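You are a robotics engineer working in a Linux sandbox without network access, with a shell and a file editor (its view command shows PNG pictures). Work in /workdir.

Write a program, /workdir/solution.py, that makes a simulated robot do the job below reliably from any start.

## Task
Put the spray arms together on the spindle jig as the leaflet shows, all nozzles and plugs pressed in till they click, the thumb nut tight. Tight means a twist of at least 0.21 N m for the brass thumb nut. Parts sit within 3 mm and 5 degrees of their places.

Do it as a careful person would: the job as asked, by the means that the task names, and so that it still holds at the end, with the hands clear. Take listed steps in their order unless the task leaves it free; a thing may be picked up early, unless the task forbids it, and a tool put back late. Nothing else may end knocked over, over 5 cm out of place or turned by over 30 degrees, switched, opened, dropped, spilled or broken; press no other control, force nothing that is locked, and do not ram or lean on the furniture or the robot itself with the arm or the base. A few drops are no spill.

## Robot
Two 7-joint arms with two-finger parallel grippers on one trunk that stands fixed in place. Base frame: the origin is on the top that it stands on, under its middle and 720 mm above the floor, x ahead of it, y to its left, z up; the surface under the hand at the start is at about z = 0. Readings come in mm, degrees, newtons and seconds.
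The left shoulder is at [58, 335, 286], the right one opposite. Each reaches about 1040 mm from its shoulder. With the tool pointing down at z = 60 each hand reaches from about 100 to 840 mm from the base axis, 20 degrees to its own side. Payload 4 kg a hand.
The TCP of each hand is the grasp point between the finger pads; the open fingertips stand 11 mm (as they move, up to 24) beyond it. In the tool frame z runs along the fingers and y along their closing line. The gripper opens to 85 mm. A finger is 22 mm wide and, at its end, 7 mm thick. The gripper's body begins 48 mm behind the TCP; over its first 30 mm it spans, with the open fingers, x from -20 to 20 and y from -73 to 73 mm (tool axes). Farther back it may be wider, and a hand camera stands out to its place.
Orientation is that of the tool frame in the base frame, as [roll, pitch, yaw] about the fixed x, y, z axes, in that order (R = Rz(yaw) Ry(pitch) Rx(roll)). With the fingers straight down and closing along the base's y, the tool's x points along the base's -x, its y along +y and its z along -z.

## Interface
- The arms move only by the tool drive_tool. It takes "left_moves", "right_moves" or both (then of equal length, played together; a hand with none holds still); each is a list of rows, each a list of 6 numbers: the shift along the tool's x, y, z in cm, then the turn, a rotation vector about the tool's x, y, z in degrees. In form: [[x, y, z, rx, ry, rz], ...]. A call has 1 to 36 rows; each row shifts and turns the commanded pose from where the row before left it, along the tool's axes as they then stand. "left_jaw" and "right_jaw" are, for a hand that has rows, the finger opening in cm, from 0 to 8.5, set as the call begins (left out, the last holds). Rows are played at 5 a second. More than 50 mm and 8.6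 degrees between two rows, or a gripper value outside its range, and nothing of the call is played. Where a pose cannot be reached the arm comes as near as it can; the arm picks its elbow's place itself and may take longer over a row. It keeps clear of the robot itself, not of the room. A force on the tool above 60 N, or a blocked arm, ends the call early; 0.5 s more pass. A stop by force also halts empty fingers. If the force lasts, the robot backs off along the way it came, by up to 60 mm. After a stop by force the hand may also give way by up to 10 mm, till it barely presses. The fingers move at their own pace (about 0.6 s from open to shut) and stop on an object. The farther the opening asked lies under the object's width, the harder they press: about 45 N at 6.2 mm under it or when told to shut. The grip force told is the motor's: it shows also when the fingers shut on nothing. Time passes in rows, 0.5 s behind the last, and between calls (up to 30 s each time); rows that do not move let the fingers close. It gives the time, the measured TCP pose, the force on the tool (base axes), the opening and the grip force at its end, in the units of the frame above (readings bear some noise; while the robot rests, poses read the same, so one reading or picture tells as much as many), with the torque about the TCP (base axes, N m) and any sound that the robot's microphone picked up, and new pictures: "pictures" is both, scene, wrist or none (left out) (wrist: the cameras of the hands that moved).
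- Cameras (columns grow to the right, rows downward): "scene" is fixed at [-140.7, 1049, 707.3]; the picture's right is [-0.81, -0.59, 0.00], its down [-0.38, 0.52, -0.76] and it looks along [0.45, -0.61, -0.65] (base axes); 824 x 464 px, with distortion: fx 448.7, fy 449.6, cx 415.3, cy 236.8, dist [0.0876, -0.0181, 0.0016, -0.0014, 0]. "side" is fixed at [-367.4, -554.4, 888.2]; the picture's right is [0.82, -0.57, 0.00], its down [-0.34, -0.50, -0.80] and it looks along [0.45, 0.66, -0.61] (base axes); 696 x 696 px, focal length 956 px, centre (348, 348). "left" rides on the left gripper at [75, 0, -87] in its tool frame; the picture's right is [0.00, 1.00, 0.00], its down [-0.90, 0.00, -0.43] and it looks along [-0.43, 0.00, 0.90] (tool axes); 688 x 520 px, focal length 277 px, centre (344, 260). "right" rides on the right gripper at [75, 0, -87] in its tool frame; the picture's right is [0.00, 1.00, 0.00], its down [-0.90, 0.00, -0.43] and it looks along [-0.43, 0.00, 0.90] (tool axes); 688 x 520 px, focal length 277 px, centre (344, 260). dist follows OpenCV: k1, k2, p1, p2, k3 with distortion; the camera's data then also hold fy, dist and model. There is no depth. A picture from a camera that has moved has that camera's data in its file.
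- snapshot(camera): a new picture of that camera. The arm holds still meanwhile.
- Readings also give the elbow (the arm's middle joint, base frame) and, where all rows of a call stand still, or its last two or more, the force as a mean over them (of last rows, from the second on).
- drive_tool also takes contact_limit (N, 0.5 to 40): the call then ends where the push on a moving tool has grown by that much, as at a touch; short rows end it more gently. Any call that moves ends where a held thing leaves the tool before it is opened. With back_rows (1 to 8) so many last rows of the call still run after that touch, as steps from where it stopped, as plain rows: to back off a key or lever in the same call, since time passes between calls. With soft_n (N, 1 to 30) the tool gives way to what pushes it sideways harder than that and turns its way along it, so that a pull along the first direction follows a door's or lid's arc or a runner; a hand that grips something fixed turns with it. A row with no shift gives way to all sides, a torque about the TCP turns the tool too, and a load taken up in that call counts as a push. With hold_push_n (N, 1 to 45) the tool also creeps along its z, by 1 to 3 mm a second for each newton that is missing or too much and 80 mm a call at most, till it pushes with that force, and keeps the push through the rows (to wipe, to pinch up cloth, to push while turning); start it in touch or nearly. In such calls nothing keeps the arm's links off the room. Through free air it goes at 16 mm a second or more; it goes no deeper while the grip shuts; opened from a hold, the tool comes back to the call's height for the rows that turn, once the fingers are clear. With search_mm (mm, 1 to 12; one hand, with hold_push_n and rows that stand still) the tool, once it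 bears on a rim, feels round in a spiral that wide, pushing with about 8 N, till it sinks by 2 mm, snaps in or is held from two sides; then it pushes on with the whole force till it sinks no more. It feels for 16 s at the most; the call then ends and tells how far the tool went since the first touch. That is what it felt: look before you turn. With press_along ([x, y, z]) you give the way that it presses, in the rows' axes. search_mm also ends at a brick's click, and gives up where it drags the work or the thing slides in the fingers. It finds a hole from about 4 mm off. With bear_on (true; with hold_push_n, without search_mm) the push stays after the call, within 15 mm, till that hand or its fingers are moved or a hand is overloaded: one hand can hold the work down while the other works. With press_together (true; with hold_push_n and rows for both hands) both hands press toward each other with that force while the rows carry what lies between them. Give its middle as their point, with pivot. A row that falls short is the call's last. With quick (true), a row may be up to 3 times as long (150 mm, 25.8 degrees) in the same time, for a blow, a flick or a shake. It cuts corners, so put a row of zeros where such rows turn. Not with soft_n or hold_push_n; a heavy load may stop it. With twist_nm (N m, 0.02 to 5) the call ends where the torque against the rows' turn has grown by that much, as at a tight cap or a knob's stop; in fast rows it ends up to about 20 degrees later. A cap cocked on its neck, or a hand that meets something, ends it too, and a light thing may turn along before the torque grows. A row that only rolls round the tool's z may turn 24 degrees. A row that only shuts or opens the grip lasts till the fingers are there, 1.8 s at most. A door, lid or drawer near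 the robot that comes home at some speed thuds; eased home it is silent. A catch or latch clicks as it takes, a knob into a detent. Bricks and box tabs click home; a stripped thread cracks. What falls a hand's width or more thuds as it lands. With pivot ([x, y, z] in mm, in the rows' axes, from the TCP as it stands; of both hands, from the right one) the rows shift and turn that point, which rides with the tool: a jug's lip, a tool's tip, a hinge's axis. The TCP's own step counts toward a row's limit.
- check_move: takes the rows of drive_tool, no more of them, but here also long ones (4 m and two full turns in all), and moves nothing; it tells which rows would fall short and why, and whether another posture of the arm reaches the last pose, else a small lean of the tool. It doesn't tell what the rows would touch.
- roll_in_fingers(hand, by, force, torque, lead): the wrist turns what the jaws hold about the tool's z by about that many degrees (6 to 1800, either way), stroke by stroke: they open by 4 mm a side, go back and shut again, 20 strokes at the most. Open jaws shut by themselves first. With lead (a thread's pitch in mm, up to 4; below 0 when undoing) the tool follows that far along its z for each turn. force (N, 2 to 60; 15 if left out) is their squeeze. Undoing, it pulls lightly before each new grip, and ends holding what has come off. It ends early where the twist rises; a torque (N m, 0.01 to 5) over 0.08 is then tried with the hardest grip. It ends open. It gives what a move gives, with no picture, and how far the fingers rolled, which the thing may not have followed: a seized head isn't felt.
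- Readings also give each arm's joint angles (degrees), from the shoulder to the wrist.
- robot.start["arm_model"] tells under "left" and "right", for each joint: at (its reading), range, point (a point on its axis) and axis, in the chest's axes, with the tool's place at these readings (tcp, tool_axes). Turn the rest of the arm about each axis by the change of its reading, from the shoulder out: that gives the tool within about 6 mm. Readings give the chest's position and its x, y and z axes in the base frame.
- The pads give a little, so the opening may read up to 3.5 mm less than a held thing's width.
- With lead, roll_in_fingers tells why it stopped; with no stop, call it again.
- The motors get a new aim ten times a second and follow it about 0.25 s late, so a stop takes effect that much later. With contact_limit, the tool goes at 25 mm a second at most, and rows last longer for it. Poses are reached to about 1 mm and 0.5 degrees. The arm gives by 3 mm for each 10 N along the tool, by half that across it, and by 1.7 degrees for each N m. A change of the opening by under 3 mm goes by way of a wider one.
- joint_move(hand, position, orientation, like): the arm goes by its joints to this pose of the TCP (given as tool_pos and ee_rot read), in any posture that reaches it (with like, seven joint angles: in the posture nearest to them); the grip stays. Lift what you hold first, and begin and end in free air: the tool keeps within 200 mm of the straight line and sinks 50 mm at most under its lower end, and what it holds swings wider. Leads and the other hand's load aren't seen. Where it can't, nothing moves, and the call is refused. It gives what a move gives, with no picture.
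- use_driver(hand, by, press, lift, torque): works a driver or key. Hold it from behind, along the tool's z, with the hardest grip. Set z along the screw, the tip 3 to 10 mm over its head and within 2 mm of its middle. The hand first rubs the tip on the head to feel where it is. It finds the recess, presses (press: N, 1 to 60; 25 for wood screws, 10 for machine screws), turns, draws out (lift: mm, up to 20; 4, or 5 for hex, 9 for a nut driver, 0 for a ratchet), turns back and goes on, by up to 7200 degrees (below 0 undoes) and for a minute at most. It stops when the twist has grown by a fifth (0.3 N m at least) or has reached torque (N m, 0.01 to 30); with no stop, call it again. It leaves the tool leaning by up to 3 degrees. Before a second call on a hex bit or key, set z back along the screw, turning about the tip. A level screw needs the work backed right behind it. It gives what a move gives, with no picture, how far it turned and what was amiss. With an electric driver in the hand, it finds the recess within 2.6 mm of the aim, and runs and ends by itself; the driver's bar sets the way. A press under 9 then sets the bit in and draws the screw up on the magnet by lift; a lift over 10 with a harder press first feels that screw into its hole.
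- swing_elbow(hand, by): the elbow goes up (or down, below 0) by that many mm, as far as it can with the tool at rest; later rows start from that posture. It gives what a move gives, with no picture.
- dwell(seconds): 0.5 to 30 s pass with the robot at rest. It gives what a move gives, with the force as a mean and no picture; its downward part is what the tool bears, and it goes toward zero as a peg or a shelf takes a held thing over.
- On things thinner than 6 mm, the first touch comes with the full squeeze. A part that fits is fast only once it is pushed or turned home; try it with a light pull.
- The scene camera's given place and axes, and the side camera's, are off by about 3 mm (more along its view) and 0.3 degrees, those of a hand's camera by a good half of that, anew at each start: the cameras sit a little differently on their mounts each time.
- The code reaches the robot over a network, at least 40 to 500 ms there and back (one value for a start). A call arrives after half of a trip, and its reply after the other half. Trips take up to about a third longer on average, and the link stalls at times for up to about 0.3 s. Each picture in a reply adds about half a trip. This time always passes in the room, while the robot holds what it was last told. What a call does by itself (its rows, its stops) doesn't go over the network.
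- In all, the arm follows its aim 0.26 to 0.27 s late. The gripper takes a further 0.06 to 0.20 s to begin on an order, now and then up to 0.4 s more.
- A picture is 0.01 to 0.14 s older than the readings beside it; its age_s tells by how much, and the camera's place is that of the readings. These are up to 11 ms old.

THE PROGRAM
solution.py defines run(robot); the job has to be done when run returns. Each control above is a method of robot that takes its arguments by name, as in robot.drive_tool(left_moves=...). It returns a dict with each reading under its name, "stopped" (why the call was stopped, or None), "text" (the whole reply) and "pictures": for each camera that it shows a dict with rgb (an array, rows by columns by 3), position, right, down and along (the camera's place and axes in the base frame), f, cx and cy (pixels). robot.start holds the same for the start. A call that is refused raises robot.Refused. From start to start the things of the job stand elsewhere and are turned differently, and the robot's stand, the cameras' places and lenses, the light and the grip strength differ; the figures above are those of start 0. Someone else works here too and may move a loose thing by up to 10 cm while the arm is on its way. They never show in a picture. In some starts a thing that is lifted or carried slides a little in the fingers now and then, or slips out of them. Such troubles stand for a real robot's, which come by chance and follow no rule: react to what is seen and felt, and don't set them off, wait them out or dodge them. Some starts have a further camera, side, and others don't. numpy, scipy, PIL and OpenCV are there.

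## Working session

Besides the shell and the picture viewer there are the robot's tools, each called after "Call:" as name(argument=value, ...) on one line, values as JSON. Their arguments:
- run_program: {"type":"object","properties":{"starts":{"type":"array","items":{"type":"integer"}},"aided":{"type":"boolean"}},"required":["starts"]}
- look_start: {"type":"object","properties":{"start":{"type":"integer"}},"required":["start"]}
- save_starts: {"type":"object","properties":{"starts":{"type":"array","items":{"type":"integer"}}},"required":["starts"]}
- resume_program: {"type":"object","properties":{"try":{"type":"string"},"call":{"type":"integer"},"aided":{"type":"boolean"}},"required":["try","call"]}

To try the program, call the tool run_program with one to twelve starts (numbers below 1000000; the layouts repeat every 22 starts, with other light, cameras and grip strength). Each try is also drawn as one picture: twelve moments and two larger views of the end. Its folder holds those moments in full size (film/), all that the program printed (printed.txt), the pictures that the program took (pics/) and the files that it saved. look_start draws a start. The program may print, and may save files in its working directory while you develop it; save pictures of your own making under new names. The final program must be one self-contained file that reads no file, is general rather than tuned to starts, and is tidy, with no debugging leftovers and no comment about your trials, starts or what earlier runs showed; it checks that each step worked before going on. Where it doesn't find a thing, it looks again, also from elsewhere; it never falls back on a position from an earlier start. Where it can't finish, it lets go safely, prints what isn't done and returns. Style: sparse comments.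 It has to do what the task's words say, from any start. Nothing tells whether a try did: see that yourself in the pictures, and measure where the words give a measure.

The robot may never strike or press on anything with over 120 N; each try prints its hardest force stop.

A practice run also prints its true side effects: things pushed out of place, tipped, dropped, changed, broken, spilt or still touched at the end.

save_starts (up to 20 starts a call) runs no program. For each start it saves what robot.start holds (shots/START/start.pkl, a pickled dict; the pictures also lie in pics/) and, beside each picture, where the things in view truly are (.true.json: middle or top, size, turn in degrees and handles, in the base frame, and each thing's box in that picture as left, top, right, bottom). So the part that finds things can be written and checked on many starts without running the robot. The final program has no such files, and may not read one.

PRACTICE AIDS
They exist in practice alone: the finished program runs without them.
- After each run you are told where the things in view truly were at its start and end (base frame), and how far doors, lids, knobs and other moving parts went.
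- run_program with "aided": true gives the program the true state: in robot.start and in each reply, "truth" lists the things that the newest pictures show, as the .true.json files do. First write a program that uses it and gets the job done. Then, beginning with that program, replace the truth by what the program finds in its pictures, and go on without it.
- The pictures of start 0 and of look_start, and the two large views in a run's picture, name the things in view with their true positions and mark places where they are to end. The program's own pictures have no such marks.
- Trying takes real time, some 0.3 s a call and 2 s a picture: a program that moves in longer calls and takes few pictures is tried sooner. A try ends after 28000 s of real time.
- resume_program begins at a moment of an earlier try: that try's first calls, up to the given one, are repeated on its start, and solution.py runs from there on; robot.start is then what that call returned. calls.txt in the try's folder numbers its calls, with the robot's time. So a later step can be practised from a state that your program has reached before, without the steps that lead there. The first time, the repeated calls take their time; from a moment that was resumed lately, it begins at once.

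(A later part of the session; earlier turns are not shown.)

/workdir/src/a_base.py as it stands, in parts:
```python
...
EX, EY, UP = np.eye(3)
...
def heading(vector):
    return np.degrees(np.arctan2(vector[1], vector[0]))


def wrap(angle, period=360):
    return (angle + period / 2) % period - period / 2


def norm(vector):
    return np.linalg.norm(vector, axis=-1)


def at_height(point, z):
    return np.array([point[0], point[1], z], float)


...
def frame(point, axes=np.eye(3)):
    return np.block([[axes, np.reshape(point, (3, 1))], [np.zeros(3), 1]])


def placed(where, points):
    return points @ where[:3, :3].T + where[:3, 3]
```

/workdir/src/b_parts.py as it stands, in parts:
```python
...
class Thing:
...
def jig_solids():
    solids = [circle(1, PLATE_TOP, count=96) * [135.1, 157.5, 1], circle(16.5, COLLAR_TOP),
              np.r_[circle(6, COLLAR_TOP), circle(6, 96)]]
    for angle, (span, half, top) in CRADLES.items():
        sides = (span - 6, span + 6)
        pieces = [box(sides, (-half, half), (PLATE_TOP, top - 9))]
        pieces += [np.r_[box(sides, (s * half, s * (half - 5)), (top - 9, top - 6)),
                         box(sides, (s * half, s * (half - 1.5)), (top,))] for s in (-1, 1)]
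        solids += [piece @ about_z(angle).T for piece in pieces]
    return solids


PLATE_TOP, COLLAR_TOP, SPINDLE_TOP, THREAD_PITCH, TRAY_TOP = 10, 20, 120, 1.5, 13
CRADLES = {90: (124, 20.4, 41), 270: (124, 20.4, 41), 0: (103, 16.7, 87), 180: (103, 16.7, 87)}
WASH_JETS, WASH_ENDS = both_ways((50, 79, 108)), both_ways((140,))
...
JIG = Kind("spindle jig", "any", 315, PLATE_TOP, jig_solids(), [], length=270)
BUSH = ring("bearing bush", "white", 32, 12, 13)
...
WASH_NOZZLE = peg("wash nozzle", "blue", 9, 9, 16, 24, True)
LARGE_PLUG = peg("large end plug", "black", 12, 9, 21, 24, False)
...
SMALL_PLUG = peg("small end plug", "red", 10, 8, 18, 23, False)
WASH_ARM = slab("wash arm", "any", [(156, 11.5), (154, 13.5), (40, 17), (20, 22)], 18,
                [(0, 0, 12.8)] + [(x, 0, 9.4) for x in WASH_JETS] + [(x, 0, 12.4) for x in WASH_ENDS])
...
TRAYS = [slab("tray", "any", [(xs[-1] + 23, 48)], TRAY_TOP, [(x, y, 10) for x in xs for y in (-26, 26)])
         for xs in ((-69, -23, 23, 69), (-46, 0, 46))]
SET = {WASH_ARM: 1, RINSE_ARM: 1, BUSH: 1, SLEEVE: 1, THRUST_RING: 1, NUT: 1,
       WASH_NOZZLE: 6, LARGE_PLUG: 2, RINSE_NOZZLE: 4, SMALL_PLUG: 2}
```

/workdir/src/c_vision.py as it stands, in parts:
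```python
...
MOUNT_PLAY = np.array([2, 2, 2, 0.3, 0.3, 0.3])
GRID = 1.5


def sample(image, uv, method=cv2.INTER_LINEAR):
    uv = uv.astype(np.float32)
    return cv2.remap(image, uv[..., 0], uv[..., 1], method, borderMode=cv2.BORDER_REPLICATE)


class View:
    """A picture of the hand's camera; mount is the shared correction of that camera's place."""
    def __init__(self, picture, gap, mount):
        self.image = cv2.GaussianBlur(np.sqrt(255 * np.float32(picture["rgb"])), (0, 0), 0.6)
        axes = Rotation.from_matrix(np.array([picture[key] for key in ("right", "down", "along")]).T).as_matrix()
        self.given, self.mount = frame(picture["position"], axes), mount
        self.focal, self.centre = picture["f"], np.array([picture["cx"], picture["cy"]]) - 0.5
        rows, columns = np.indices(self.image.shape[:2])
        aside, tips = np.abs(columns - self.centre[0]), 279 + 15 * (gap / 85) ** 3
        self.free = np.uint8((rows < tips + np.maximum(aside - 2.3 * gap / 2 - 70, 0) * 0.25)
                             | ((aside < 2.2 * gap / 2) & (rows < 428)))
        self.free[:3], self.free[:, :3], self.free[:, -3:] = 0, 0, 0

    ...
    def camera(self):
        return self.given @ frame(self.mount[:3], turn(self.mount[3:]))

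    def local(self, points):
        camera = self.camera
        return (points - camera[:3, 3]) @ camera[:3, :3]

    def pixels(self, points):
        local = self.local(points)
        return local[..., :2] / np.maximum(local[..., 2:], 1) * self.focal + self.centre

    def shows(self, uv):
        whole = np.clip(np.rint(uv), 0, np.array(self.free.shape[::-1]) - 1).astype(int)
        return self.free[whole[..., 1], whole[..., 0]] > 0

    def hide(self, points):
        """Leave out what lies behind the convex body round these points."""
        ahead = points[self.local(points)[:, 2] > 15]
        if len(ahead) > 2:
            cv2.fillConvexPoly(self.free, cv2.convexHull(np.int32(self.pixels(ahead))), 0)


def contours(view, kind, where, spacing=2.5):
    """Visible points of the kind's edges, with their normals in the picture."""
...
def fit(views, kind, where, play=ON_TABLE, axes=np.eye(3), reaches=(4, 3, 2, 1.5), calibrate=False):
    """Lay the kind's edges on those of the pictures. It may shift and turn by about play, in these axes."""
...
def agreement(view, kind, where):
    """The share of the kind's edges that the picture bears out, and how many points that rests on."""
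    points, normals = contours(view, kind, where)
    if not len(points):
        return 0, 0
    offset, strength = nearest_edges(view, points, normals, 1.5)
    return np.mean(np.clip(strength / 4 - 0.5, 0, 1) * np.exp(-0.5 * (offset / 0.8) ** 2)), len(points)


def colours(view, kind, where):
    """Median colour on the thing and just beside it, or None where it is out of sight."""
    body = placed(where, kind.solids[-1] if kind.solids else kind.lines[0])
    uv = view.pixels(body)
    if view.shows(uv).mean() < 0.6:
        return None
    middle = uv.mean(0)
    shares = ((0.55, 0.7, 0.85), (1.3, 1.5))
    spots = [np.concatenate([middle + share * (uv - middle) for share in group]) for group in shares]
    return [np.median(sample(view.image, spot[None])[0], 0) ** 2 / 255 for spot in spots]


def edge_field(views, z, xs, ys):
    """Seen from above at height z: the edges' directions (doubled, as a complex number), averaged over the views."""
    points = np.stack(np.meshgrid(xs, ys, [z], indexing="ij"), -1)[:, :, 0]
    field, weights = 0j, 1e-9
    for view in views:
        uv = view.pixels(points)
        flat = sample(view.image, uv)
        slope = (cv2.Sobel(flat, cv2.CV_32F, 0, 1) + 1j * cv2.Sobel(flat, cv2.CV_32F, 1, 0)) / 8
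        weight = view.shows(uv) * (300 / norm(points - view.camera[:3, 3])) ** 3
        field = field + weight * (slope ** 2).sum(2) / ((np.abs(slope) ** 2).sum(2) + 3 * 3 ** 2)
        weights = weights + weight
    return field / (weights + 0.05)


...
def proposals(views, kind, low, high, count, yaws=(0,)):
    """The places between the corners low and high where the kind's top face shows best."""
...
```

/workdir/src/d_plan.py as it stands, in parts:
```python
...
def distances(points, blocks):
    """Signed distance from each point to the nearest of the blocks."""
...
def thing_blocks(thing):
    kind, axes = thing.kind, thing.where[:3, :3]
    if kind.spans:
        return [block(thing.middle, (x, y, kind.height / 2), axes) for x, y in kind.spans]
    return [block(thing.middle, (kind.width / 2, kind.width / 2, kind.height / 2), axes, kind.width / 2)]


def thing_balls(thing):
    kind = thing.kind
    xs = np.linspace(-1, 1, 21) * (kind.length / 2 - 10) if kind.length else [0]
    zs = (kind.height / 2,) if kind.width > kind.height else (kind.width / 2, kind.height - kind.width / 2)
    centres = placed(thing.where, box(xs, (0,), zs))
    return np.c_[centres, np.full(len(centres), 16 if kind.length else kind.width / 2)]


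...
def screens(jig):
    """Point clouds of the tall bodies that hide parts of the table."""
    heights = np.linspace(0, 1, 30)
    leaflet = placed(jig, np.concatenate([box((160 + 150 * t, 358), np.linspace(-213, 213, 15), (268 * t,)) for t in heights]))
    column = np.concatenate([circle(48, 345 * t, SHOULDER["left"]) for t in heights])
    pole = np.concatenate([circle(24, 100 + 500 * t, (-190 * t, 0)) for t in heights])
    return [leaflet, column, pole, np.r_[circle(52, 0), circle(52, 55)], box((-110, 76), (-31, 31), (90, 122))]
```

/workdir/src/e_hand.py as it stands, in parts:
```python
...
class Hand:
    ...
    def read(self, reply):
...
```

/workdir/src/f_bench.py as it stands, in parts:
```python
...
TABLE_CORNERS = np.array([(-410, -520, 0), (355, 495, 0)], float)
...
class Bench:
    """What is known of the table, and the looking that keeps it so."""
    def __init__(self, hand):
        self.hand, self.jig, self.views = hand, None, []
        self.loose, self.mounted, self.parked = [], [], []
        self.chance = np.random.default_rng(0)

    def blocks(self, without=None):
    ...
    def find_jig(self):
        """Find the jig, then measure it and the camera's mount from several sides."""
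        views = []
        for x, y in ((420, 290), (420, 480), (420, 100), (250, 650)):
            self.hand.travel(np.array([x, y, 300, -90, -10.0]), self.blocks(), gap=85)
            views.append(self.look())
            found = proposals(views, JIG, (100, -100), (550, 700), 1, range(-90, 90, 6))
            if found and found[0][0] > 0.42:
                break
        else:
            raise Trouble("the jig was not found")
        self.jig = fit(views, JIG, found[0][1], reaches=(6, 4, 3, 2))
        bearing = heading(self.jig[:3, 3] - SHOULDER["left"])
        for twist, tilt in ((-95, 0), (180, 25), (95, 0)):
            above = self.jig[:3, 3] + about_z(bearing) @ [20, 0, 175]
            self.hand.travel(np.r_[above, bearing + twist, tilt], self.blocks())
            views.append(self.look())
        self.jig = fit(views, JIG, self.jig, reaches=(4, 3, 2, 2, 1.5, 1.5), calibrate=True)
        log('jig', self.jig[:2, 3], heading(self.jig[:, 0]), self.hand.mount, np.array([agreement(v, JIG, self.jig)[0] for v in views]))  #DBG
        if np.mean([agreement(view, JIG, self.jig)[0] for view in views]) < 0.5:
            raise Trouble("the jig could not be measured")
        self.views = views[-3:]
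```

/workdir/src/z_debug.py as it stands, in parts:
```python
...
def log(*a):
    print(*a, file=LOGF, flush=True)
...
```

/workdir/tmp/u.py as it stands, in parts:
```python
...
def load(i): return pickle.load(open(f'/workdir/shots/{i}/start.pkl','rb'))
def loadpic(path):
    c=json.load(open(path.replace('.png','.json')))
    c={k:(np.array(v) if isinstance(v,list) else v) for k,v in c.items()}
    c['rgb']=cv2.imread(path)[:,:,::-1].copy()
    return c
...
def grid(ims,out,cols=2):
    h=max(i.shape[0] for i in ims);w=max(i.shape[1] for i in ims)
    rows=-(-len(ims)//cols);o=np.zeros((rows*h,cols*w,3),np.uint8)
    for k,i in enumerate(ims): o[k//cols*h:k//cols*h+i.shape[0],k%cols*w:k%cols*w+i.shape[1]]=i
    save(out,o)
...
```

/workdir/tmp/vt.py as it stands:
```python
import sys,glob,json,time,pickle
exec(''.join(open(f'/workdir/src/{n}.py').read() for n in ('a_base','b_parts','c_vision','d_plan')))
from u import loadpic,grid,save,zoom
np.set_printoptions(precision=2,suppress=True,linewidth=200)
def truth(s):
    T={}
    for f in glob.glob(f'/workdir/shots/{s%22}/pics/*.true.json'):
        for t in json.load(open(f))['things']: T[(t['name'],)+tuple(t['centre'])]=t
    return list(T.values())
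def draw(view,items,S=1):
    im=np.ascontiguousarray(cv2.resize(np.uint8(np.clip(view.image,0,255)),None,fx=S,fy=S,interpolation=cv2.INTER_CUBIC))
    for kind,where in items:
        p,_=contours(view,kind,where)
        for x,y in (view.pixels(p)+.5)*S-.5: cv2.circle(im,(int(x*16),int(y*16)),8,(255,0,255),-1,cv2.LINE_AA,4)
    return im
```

View /workdir/tmp/a.png

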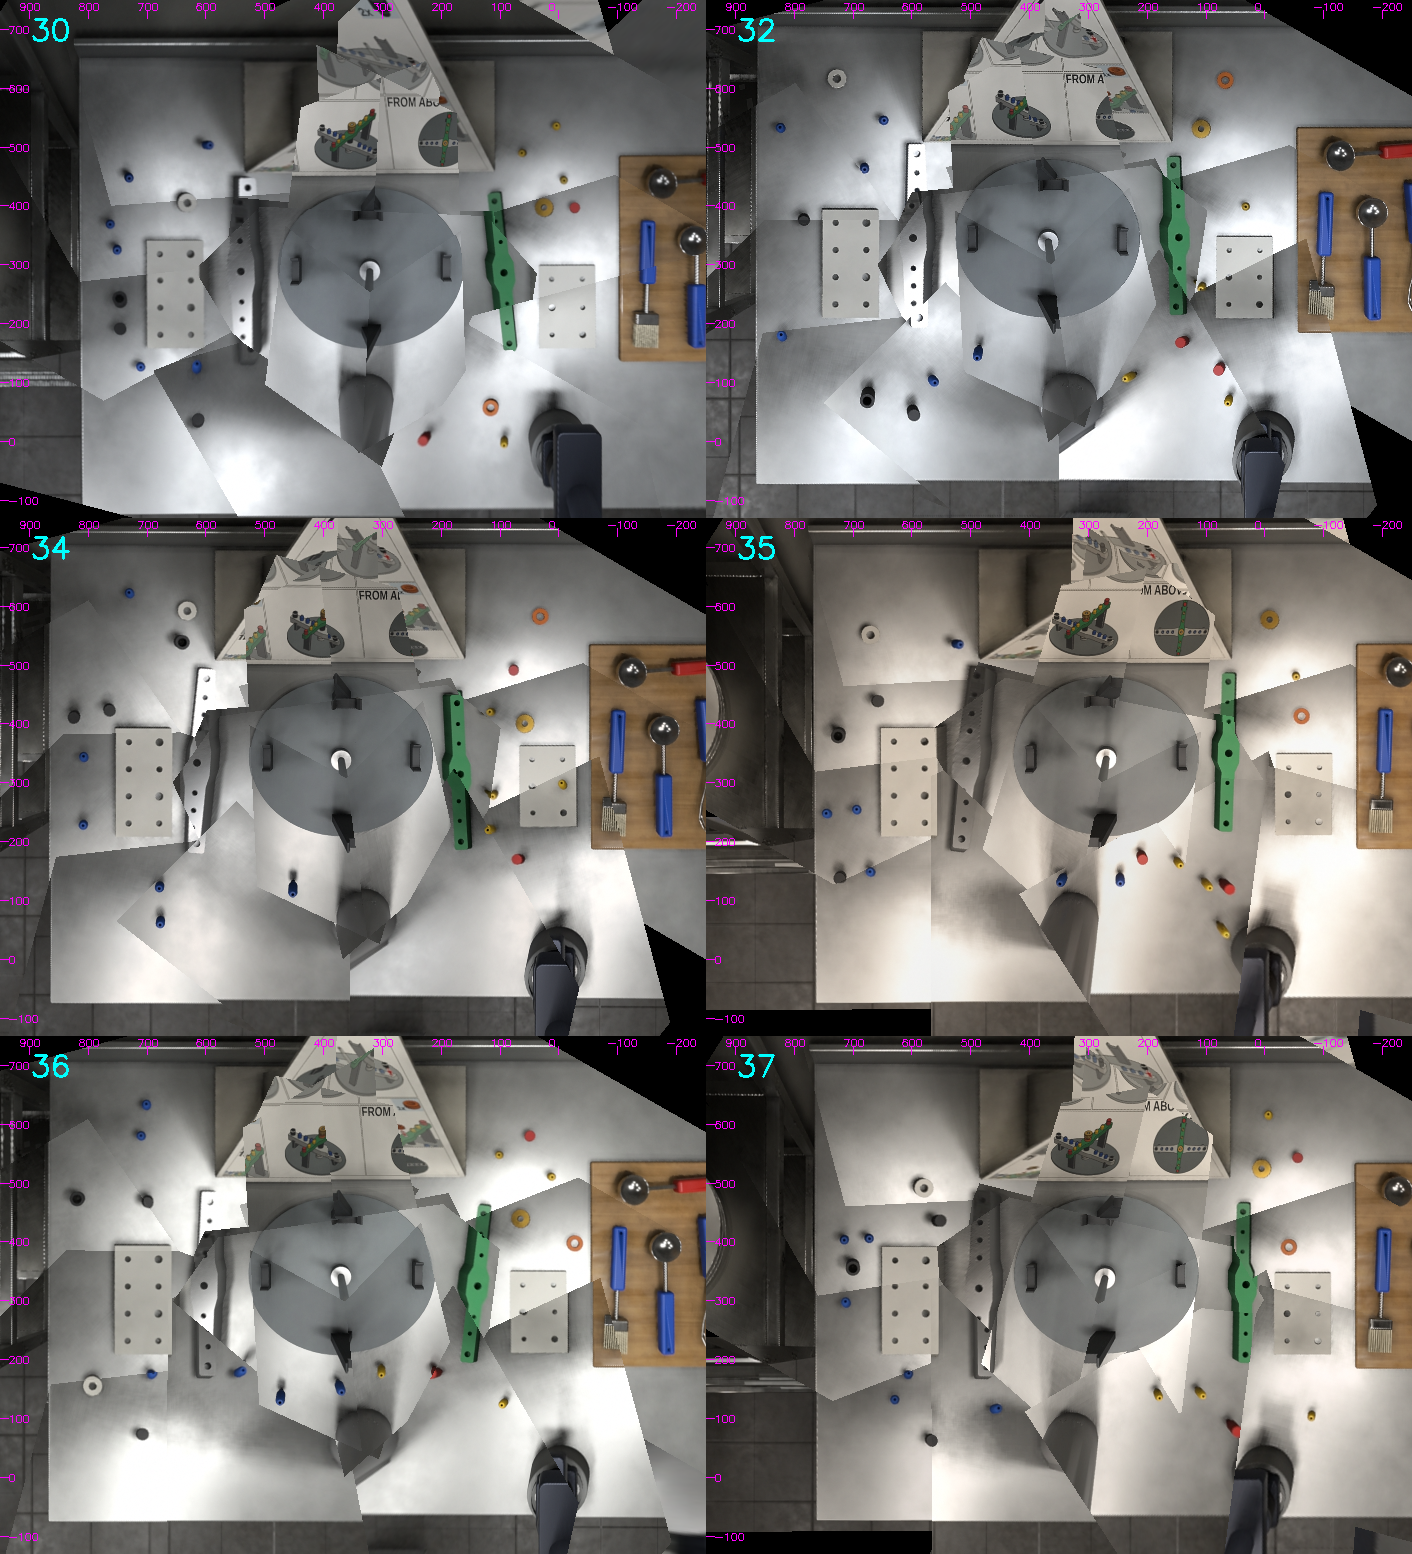

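```bash
cd /workdir/tmp && cat >> vt.py <<'E'
def survey(s,run='017'):
    jig,mount=pickle.load(open(f'/workdir/runs/{run}_start{s}/jig.pkl','rb'))
    vs=[]
    for f in sorted(glob.glob(f'/workdir/runs/{run}_start{s}/pics/*_left.png'))[-12:]:
        v=View(loadpic(f),85,mount)
        for sc in screens(jig): v.hide(sc)
        vs.append(v)
    return jig,vs
STARTS=(30,32,34,35,36,37,38,39,40,41,42,43)
E
cat > r1.py <<'E'
from vt import *
import sys
s=int(sys.argv[1])
jig,vs=survey(s)
T=truth(s)
for t in T: print(t['name'],t['centre'],end='; ')
print()
low,high=placed(jig,np.array([(-410, -520, 0), (355, 495, 0)], float))[:,:2]
for kind,n in SET.items():
    t0=time.time()
    pr=proposals(vs,kind,low,high,n+3,range(0,180,3) if kind.length else (0,))
    t1=time.time()
    print(kind.name,round(t1-t0,1))
    for sc,w in pr:
        near=[v for v in vs if agreement(v,kind,w)[1]>8]
        near=sorted(near,key=lambda v:norm(v.camera[:3,3]-w[:3,3]))[:4]
        w=fit(near,kind,w,reaches=(2.5,2,1.5))
        ag=np.array([agreement(v,kind,w)[0] for v in near])
        cs=[c for c in (colours(v,kind,w) for v in near) if c is not None]
        tt=min(T,key=lambda t:norm(np.array(t['centre'][:2])-w[:2,3]));d=norm(np.array(tt['centre'][:2])-w[:2,3])
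        print('  ',round(sc,2),w[:2,3].round(1),ag,np.round(np.median(cs,0)).astype(int).tolist() if cs else None,(tt['name'],round(d,1)) if d<12 else '')
E
python r1.py 30
```

```text
wash arm [295.0, 532.0, 9.0]; rinse arm [289.0, 96.0, 8.0]; bearing bush [408.0, 634.0, 6.0]; spacer sleeve [242.0, 749.0, 14.0]; thrust ring [54.0, 115.0, 5.0]; wash nozzle [127.0, 618.0, 12.0]; wash nozzle [452.0, 733.0, 12.0]; wash nozzle [506.0, 601.0, 12.0]; large end plug [36.0, 616.0, 12.0]; wash nozzle [329.0, 753.0, 12.0]; wash nozzle [129.0, 715.0, 12.0]; wash nozzle [372.0, 765.0, 12.0]; large end plug [193.0, 748.0, 12.0]; rinse nozzle [444.0, -9.0, 12.0]; small end plug [395.0, -29.0, 12.0]; small end plug [7.0, 225.0, 12.0]; 
wash arm 2.6
   0.52 [294.6 531.5] [0.66 0.63 0.66 0.66] [[100, 101, 104], [87, 86, 84]] ('wash arm', np.float64(0.7))
   0.38 [ 326.7 -118. ] [0.27 0.35 0.29 0.34] [[115, 93, 70], [117, 118, 127]] 
   0.36 [ 297.8 -117.9] [0.31 0.34 0.27 0.34] [[119, 99, 75], [118, 120, 126]] 
   0.36 [ 312.7 -117.8] [0.26 0.34 0.25 0.22] [[117, 95, 71], [117, 119, 127]] 
rinse arm 2.3
   0.85 [289.3  96. ] [0.41 0.82 0.72 0.85] [[63, 124, 85], [41, 59, 48]] ('rinse arm', np.float64(0.3))
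   0.45 [321.   99.2] [0.35 0.18 0.43 0.52] [[63, 117, 84], [91, 110, 99]] 
   0.44 [256.1  92.1] [0.05 0.41 0.36 0.41] [[69, 123, 89], [114, 127, 126]] 
   0.36 [ 273.6 -113.3] [0.2  0.36 0.27 0.27] [[132, 110, 87], [131, 124, 128]] 
bearing bush 0.6
   0.8 [407.9 633.3] [0.69 0.88 0.84 0.66] [[152, 152, 150], [109, 111, 112]] ('bearing bush', np.float64(0.7))
   0.73 [ 59.5 114. ] [0.38 0.48 0.03 0.39] [[160, 113, 76], [203, 206, 210]] ('thrust ring', np.float64(5.6))
   0.64 [396.9  23.6] [0.82 0.52 0.47 0.5 ] [[96, 78, 38], [106, 107, 107]] 
   0.48 [243.4 750.4] [0.24 0.27 0.27] [[38, 39, 40], [89, 90, 92]] ('spacer sleeve', np.float64(2.0))
spacer sleeve 0.6
   0.77 [241.9 748.6] [0.85 0.69 0.68] [[34, 35, 37], [79, 81, 82]] ('spacer sleeve', np.float64(0.4))
   0.69 [ 69.7 109.1] [0.33 0.55 0.1  0.48] [[182, 121, 78], [203, 205, 209]] 
   0.52 [395.8 -24.5] [0.29 0.31 0.32] [[134, 84, 85], [153, 155, 157]] ('small end plug', np.float64(4.6))
   0.45 [399.   20.9] [0.41 0.36 0.51 0.32] [[120, 96, 48], [113, 108, 101]] 
thrust ring 0.6
   0.78 [ 55.1 114.7] [0.73 0.66 0.78 0.78] [[183, 114, 74], [201, 203, 207]] ('thrust ring', np.float64(1.2))
   0.65 [407.4 631.8] [0.57 0.6  0.46 0.33] [[151, 151, 149], [109, 110, 111]] ('bearing bush', np.float64(2.3))
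   0.56 [244.4 749.9] [0.68 0.31 0.52] [[34, 36, 37], [86, 87, 89]] ('spacer sleeve', np.float64(2.5))
   0.53 [394.9  22.8] [0.39 0.42 0.36 0.54] [[98, 80, 39], [100, 97, 93]] 
thumb nut 0.6
   0.74 [396.7  23.2] [0.88 0.83 0.57 0.79] [[96, 77, 38], [105, 106, 106]] 
   0.67 [ 61.2 113.3] [0.37 0.4  0.27 0.34] [[170, 117, 78], [204, 206, 210]] ('thrust ring', np.float64(7.4))
   0.56 [406.5 634.1] [0.61 0.4  0.73 0.47] [[153, 153, 151], [137, 139, 140]] ('bearing bush', np.float64(1.5))
   0.55 [292.9 320. ] [0.46 0.44 0.44 0.14] [[134, 137, 141], [85, 90, 94]] 
wash nozzle 0.6
   0.79 [442.6  -7.8] [0.46 0.47 0.79] [[121, 102, 62], [104, 100, 98]] ('rinse nozzle', np.float64(1.8))
   0.78 [395.8 -28.7] [0.48 0.64 0.75] [[139, 59, 59], [136, 114, 115]] ('small end plug', np.float64(0.8))
   0.74 [535.9   4.9] [0.67 0.8 ] [[111, 95, 52], [93, 91, 84]] 
   0.74 [452.1 733.4] [0.62 0.79 0.81] [[30, 47, 86], [92, 95, 109]] ('wash nozzle', np.float64(0.4))
   0.73 [371.9 764.5] [0.73 0.83] [[28, 46, 88], [69, 72, 84]] ('wash nozzle', np.float64(0.5))
   0.72 [328.7 753.1] [0.66 0.88] [[35, 55, 103], [85, 90, 103]] ('wash nozzle', np.float64(0.3))
   0.71 [129.2 714.3] [0.68 0.82 0.56 0.55] [[43, 68, 124], [149, 153, 161]] ('wash nozzle', np.float64(0.8))
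   0.71 [ 63.7 111.1] [0.48 0.46 0.46] [[127, 99, 77], [185, 121, 91]] ('thrust ring', np.float64(10.5))
   0.71 [488.2  60.1] [0.51 0.44 0.75] [[111, 94, 41], [88, 87, 82]] 
large end plug 0.6
   0.77 [192.7 748.1] [0.8  0.74 0.53 0.65] [[41, 42, 44], [102, 104, 105]] ('large end plug', np.float64(0.3))
   0.74 [397.3 -26.1] [0.63 0.51 0.5 ] [[128, 64, 64], [149, 151, 153]] ('small end plug', np.float64(3.7))
   0.74 [ 36. 616.] [0.73 0.68 0.59 0.53] [[80, 81, 84], [216, 220, 223]] ('large end plug', np.float64(0.0))
   0.73 [238.7 747.5] [0.66 0.49 0.67] [[29, 29, 31], [77, 78, 80]] ('spacer sleeve', np.float64(3.6))
   0.72 [ 64.  110.7] [0.39 0.57 0.64] [[169, 109, 76], [196, 179, 170]] ('thrust ring', np.float64(10.9))
rinse nozzle 0.6
   0.87 [436.3 538.4] [0.38 0.54 0.5  0.04] [[72, 73, 72], [96, 98, 99]] 
   0.84 [296.3 528.3] [0.31 0.36 0.25 0.26] [[64, 66, 67], [97, 98, 100]] ('wash arm', np.float64(3.9))
   0.82 [444.   -8.6] [0.82 0.8  0.8 ] [[125, 104, 59], [103, 99, 92]] ('rinse nozzle', np.float64(0.4))
   0.81 [156.2 529.8] [0.26 0.21 0.4  0.34] [[73, 74, 77], [147, 149, 153]] 
   0.77 [534.8   3.2] [0.79 0.76] [[121, 102, 49], [97, 91, 77]] 
   0.76 [396.6 -29.9] [0.29 0.35 0.72] [[139, 60, 59], [136, 88, 89]] ('small end plug', np.float64(1.8))
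   0.73 [372.1 764.4] [0.88 0.86] [[27, 46, 90], [57, 62, 83]] ('wash nozzle', np.float64(0.6))
small end plug 0.7
   0.8 [396.  -27.9] [0.84 0.59 0.69] [[135, 60, 60], [149, 148, 150]] ('small end plug', np.float64(1.5))
   0.78 [191.8 748.1] [0.56 0.75 0.67 0.72] [[41, 42, 44], [93, 95, 97]] ('large end plug', np.float64(1.2))
   0.71 [ 36.1 615. ] [0.5  0.71 0.64 0.85] [[80, 82, 85], [197, 201, 205]] ('large end plug', np.float64(1.0))
   0.71 [ 63.9 113.2] [0.49 0.61 0.63] [[157, 110, 76], [188, 146, 138]] ('thrust ring', np.float64(10.0))
   0.71 [533.9   5.8] [0.53 0.57] [[109, 97, 56], [94, 93, 90]] 
```

```bash
cd /workdir/tmp && cat > r2.py <<'E'
from vt import *
import colorsys
byname={k.name:k for k in SET}
S={}
for s in STARTS:
    jig,vs=survey(s)
    for v in vs:
        v.white=np.median((v.image[::8,::8]/v.image[::8,::8].mean(2,keepdims=True).clip(1)).reshape(-1,3),0)**2
    for t in truth(s):
        kind=byname[t['name']]
        if kind.length: continue
        w=frame((*t['centre'][:2],t['centre'][2]-kind.height/2 if t['centre'][2]>14 else 0))
        near=[v for v in vs if agreement(v,kind,w)[1]>8]
        near=sorted(near,key=lambda v:norm(v.camera[:3,3]-w[:3,3]))[:4]
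        w2=fit(near,kind,w,reaches=(2.5,2,1.5))
        ag=[agreement(v,kind,w2)[0] for v in near]
        rows=[]
        for v in near:
            c=colours(v,kind,w2)
            if c is None: continue
            a,b=c[0]/v.white,c[1]/v.white
            h=np.degrees(np.arctan2(3**.5*(a[1]-a[2]),2*a[0]-a[1]-a[2]))
            rows.append([h,np.ptp(a)/a.max(),a.mean()/b.mean()])
        S.setdefault(kind.name,[]).append(np.r_[np.median(rows,0),np.mean(ag),len(near),norm(w2[:2,3]-w[:2,3])])
        if np.mean(ag)<.5 or len(near)<2 or norm(w2[:2,3]-w[:2,3])>1.6: print(s,t['name'],t['centre'],np.array(ag),w2[:2,3])
    print(s,vs[0].white,vs[5].white)
for k,v in S.items(): print(k,len(v),'\n',np.percentile(v,[0,10,50,90,100],axis=0).T)
E
python r2.py
```

```text
30 [0.98 1.   1.01] [0.99 1.   1.01]
32 thrust ring [615.0, 68.0, 5.0] [0.92] [615.35  68.27]
32 [0.98 1.   1.01] [0.99 1.   1.01]
34 thrust ring [582.0, 30.0, 5.0] [0.91] [583.21  30.02]
34 [1.01 1.01 0.98] [1.01 1.01 0.98]
35 [1.07 1.01 0.93] [1.08 1.01 0.92]
36 wash nozzle [158.0, 372.0, 12.0] [0.64 0.63 0.11 0.54] [158.23 371.63]
36 small end plug [577.0, 50.0, 12.0] [0.88] [577.09  50.51]
36 [1.01 1.01 0.98] [1.01 1.01 0.97]
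37 [1.04 1.01 0.95] [1.05 1.01 0.94]
38 wash nozzle [567.0, 697.0, 12.0] [0.82 0.8 ] [567.6  698.54]
38 [0.98 1.01 1.01] [0.98 1.01 1.01]
39 small end plug [92.0, 35.0, 12.0] [0.64] [91.81 34.88]
39 [0.95 1.   1.04] [0.96 1.   1.04]
40 [0.95 1.   1.05] [0.95 1.   1.05]
41 bearing bush [654.0, 710.0, 6.0] [0.78] [653.66 709.87]
41 wash nozzle [608.0, 571.0, 12.0] [0.85] [607.67 570.49]
41 [0.99 1.01 1.  ] [1.   1.01 0.99]
42 wash nozzle [510.0, 703.0, 12.0] [0.83 0.89 0.87] [511.35 703.97]
42 small end plug [495.0, 43.0, 12.0] [0.89] [496.06  43.62]
42 [0.98 1.01 1.  ] [0.99 1.01 1.  ]
43 [0.97 1.   1.03] [0.97 1.   1.03]
bearing bush 12 
 [[-24.45  24.19  34.    36.99  40.6 ]
 [  0.01   0.02   0.03   0.04   0.04]
 [  0.97   1.02   1.37   1.75   1.86]
 [  0.7    0.72   0.78   0.85   0.89]
 [  1.     2.     4.     4.     4.  ]
 [  0.19   0.23   0.74   0.89   0.96]]
spacer sleeve 12 
 [[-144.23 -141.56 -130.49 -125.69 -119.68]
 [   0.02    0.03    0.05    0.07    0.08]
 [   0.2     0.27    0.34    0.43    0.45]
 [   0.62    0.7     0.8     0.87    0.89]
 [   2.      3.      3.      4.      4.  ]
 [   0.28    0.31    0.64    1.01    1.03]]
thrust ring 12 
 [[20.31 20.55 21.16 22.46 23.51]
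 [ 0.52  0.54  0.64  0.72  0.74]
 [ 0.56  0.59  0.78  0.85  0.94]
 [ 0.72  0.77  0.84  0.92  0.92]
 [ 1.    1.2   3.    4.    4.  ]
 [ 0.4   0.43  0.98  1.2   1.22]]
wash nozzle 72 
 [[-138.39 -137.61 -136.6  -135.79 -134.47]
 [   0.5     0.61    0.66    0.7     0.71]
 [   0.37    0.46    0.65    0.86    1.1 ]
 [   0.48    0.72    0.8     0.9     0.96]
 [   1.      2.      4.      4.      4.  ]
 [   0.09    0.28    0.69    1.12    1.66]]
large end plug 24 
 [[-134.66 -131.77 -125.23 -120.29 -112.48]
 [   0.03    0.03    0.04    0.06    0.06]
 [   0.35    0.37    0.4     0.41    0.45]
 [   0.52    0.61    0.76    0.88    0.91]
 [   2.      2.      4.      4.      4.  ]
 [   0.09    0.24    0.66    1.16    1.36]]
rinse nozzle 12 
 [[45.06 45.14 46.61 47.07 47.48]
 [ 0.53  0.58  0.7   0.74  0.76]
 [ 0.52  0.54  0.7   1.    1.11]
 [ 0.64  0.67  0.79  0.88  0.88]
 [ 2.    3.    4.    4.    4.  ]
 [ 0.31  0.39  0.79  1.    1.06]]
small end plug 24 
 [[-1.9  -0.62  0.72  1.28  1.41]
 [ 0.49  0.52  0.58  0.64  0.67]
 [ 0.53  0.56  0.63  0.76  0.92]
 [ 0.52  0.56  0.73  0.87  0.89]
 [ 1.    1.3   4.    4.    4.  ]
 [ 0.22  0.34  0.64  1.18  1.59]]
```

```bash
cd /workdir && python - <<'E'
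p='src/c_vision.py'
s=open(p).read()
s=s.replace('''GRID = 1.5
''','''GRID = 1.5
HUES = {"red": (0, 11), "orange": (21, 9), "brass": (41, 10), "yellow": (46, 13), "green": (140, 30), "blue": (223, 25)}
''')
s=s.replace('''        axes = Rotation.from_matrix(np.array([picture[key]''','''        sparse = self.image[::8, ::8].reshape(-1, 3) + 1
        self.image /= np.median(sparse / sparse.mean(1, keepdims=True), 0)
        axes = Rotation.from_matrix(np.array([picture[key]''')
a=s.index('def colours('); b=s.index('def edge_field')
s=s[:a]+'''def outline(view, kind, where):
    return view.pixels(placed(where, kind.solids[-1] if kind.solids else kind.lines[0]))


def showing(views, kind, where):
    """The nearest views that show the thing."""
    views = [view for view in views if view.local(where[:3, 3])[2] > 40 and view.shows(outline(view, kind, where)).mean() > 0.6]
    return sorted(views, key=lambda view: norm(view.camera[:3, 3] - where[:3, 3]))[:4]


def has_colour(views, kind, where):
    def ring_colour(view, shares):
        uv = outline(view, kind, where)
        spots = np.concatenate([uv.mean(0) + share * (uv - uv.mean(0)) for share in shares])
        return np.median(sample(view.image, spots[None])[0], 0) ** 2 / 255 + 1

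    on, beside = (np.median([ring_colour(view, shares) for view in views], 0) for shares in ((0.55, 0.7, 0.85), (1.3, 1.5)))
    saturation = np.ptp(on) / on.max()
    if kind.colour in HUES:
        hue, spread = HUES[kind.colour]
        return saturation > 0.25 and abs(wrap(heading((2 * on[0] - on[1] - on[2], 1.73 * (on[1] - on[2]))) - hue)) < spread
    dark = on.mean() < max(0.68 * beside.mean(), 40)
    return kind.colour == "any" or saturation < 0.25 and dark == (kind.colour == "black")


def likeness(views, kind, where):
    if not views or not has_colour(views, kind, where):
        return 0
    return np.mean([agreement(view, kind, where) for view in views])


'''+s[b:]
s=s.replace('''    """The share of the kind's edges that the picture bears out, and how many points that rests on."""
    points, normals = contours(view, kind, where)
    if not len(points):
        return 0, 0''','''    """The share of the kind's edges that the picture bears out."""
    points, normals = contours(view, kind, where)
    if not len(points):
        return 0''').replace("(offset / 0.8) ** 2)), len(points)","(offset / 0.8) ** 2))")
open(p,'w').write(s)

p='src/f_bench.py'
s=open(p).read()
s=s.replace("agreement(v, JIG, self.jig)[0]","agreement(v, JIG, self.jig)").replace("agreement(view, JIG, self.jig)[0]","agreement(view, JIG, self.jig)")
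s=s.replace("self.hand, self.jig, self.views = hand, None, []","self.hand, self.jig = hand, None")
s=s.replace("        self.views = views[-3:]\n","        return views[-3:]\n")
s+='''
    def missing(self):
        known = [thing.kind for thing in self.loose + self.mounted + [self.hand.load] if thing]
        return [kind for kind, count in SET.items() if known.count(kind) < count]

    def floor(self, kind, point):
        """The height at which a part would stand there."""
        for tray in self.loose:
            if tray.kind in TRAYS and distances(at_height(point, 6), thing_blocks(tray)) < 0:
                holes = placed(tray.where, np.array([line.mean(0) for line in tray.kind.lines[1:]]))
                return TRAY_TOP - kind.stem * (norm((holes - point)[:, :2]).min() < 8)
        return PLATE_TOP * (norm(placed(np.linalg.inv(self.jig), point)[:2] / PLATE) < 1)

    def is_free(self, thing):
        return distances(thing_balls(thing)[:, :3], self.blocks()).min() > 2

    def recognise(self, views, low, high):
        """Add the missing things that the views show between these corners."""
        for long in (True, False):
            found = []
            for kind in self.missing():
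                if bool(kind.length) != long:
                    continue
                for _, where in proposals(views, kind, low, high, 4 if long else 80, range(0, 180, 3) if long else (0,)):
                    where[2, 3] = 0 if long else self.floor(kind, where[:3, 3])
                    near = showing(views, kind, where)
                    if near and has_colour(near, kind, where) and self.is_free(Thing(kind, where)):
                        where = fit(near, kind, where, reaches=(3, 2, 1.5))
                        found.append((likeness(near, kind, where), Thing(kind, where)))
            for score, thing in sorted(found, key=lambda entry: -entry[0]):
                if score > 0.42 and thing.kind in self.missing() and self.is_free(thing):
                    self.loose.append(thing)
                    log('found', thing.kind.name, thing.where[:3, 3].round(1), round(score, 2))  #DBG
                elif score > 0.35 and self.is_free(thing): log('   spare', thing.kind.name, thing.where[:3, 3].round(1), round(score, 2))  #DBG
'''
open(p,'w').write(s)

p='src/b_parts.py'
s=open(p).read()
s=s.replace("* [135.1, 157.5, 1]","* np.r_[PLATE, 1]")
s=s.replace("PLATE_TOP, COLLAR_TOP, SPINDLE_TOP","PLATE = np.array([135.1, 157.5])\nPLATE_TOP, COLLAR_TOP, SPINDLE_TOP",1) if False else s
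s=s.replace("\nPLATE_TOP, COLLAR_TOP, SPINDLE_TOP, THREAD","\nPLATE = np.array([135.1, 157.5])\nPLATE_TOP, COLLAR_TOP, SPINDLE_TOP, THREAD")
s=s.replace("SET = {WASH_ARM: 1,","SET = {TRAYS[0]: 1, TRAYS[1]: 1, WASH_ARM: 1,")
open(p,'w').write(s)
p='tmp/vt.py'
s=open(p).read()
s=s.replace("'d_plan')))","'d_plan','e_hand','f_bench')))\nLOG=[]\ndef log(*a): LOG.append(a)\nclass NoHand: load=None; side='left'")
open(p,'w').write(s)
E
cd tmp && cat > r3.py <<'E'
from vt import *
L={}
for s in STARTS:
    jig,vs=survey(s)
    b=Bench(NoHand());b.jig=jig;LOG.clear();t0=time.time()
    b.recognise(vs,*placed(jig,TABLE_CORNERS)[:,:2])
    bad=[]
    for t in truth(s):
        d=min([norm(x.middle-t['centre']) for x in b.loose if x.kind.name==t['name']]+[99])
        if d>2: bad.append((t['name'],t['centre'],round(d,1)))
    print(s,round(time.time()-t0),'missing',[k.name for k in b.missing()],'bad',bad)
    print('    low',[(a[1],float(a[3])) for a in LOG if a[0]=='found' and a[3]<.62],'spare',[a[1:] for a in LOG if 'spare' in a[0]])
    L[s]=(jig,[(x.kind.name,x.kind.length,x.where) for x in b.loose])
pickle.dump(L,open('layouts.pkl','wb'))
E
python r3.py
```

```text
30 16 missing [] bad []
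    low [('small end plug', 0.53)] spare [('bearing bush', array([66.8,  5.9, -0. ]), np.float64(0.46))]
32 17 missing [] bad []
    low [] spare [('large end plug', array([251.8, 377.1,  10. ]), np.float64(0.37))]
34 18 missing ['rinse nozzle'] bad []
    low [] spare [('large end plug', array([76. , -7.8, -0. ]), np.float64(0.58)), ('spacer sleeve', array([70.1, -7.4, -0. ]), np.float64(0.45)), ('large end plug', array([545.9, 655.6,  -0. ]), np.float64(0.44)), ('large end plug', array([251.6, 376.2,  10. ]), np.float64(0.36))]
35 17 missing [] bad []
    low [] spare []
36 16 missing [] bad []
    low [('large end plug', 0.59), ('small end plug', 0.58), ('wash nozzle', 0.48)] spare [('large end plug', array([72.3, -6.7, -0. ]), np.float64(0.52)), ('spacer sleeve', array([74. , -7.9, -0. ]), np.float64(0.48))]
37 17 missing [] bad []
    low [] spare []
38 17 missing [] bad [('large end plug', [153.0, 624.0, 12.0], 99)]
    low [('wash arm', 0.55), ('small end plug', 0.54)] spare [('large end plug', array([152.6, 623.9,  -0. ]), np.float64(0.62))]
39 19 missing [] bad [('large end plug', [176.0, 456.0, 12.0], 99), ('small end plug', [92.0, 35.0, 12.0], np.float64(2.3))]
    low [('spacer sleeve', 0.61), ('small end plug', 0.58), ('small end plug', 0.52)] spare [('large end plug', array([176.2, 454.9,  -0. ]), np.float64(0.51)), ('large end plug', array([251.3, 375.6,  10. ]), np.float64(0.35))]
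40 19 missing ['tray'] bad []
    low [] spare [('tray', array([228.6, -16. ,  -0. ]), np.float64(0.4)), ('bearing bush', array([62.4, 10.5, -0. ]), np.float64(0.48))]
41 18 missing [] bad []
    low [] spare []
42 18 missing [] bad []
    low [] spare [('spacer sleeve', array([70.2, -2. ,  0. ]), np.float64(0.51)), ('large end plug', array([70.8, -2.9, -0. ]), np.float64(0.5))]
43 18 missing ['wash nozzle'] bad [('wash nozzle', [247.0, 706.0, 16.0], np.float64(63.6))]
    low [] spare [('bearing bush', array([65.4,  5.2, -0. ]), np.float64(0.5)), ('large end plug', array([ -7.4, 132.6,   0. ]), np.float64(0.41))]
```

```bash
cd /workdir/tmp && cat > r4.py <<'E'
from vt import *
L=pickle.load(open('layouts.pkl','rb'))
ims=[]
def show(s,kind,xy):
    jig,vs=survey(s)
    w=frame((*xy,0));near=showing(vs,kind,w);w=fit(near,kind,w,reaches=(2,1.5))
    for k in range(4):
        if k>=len(near): ims.append(np.zeros((240,240,3),np.uint8));continue
        v=near[k];im=draw(v,[(kind,w)],3);m=cv2.resize(v.free,None,fx=3,fy=3,interpolation=0);im[m==0,1]=im[m==0,1]*.7
        u=(v.pixels(w[:3,3]+10*UP)*3).astype(int);im=cv2.copyMakeBorder(im,120,120,120,120,0)[u[1]:u[1]+240,u[0]:u[0]+240].copy()
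        cv2.putText(im,f'{s} {agreement(v,kind,w):.2f}',(3,14),0,.5,(255,0,0));ims.append(im)
for s in (38,39):
    for n,_,w in L[s][1]:
        if n=='large end plug' and w[1,3]<300: print(s,w[:3,3]);show(s,LARGE_PLUG,w[:2,3])
show(39,LARGE_PLUG,(176.2,454.9));show(36,WASH_NOZZLE,(158,372));show(30,SMALL_PLUG,(7,225));show(30,BUSH,(66.8,5.9))
grid(ims,'a.png',4)
E
python r4.py
```

```text
38 [71.47 -6.56  0.  ]
39 [70.81 -7.2   0.  ]
```

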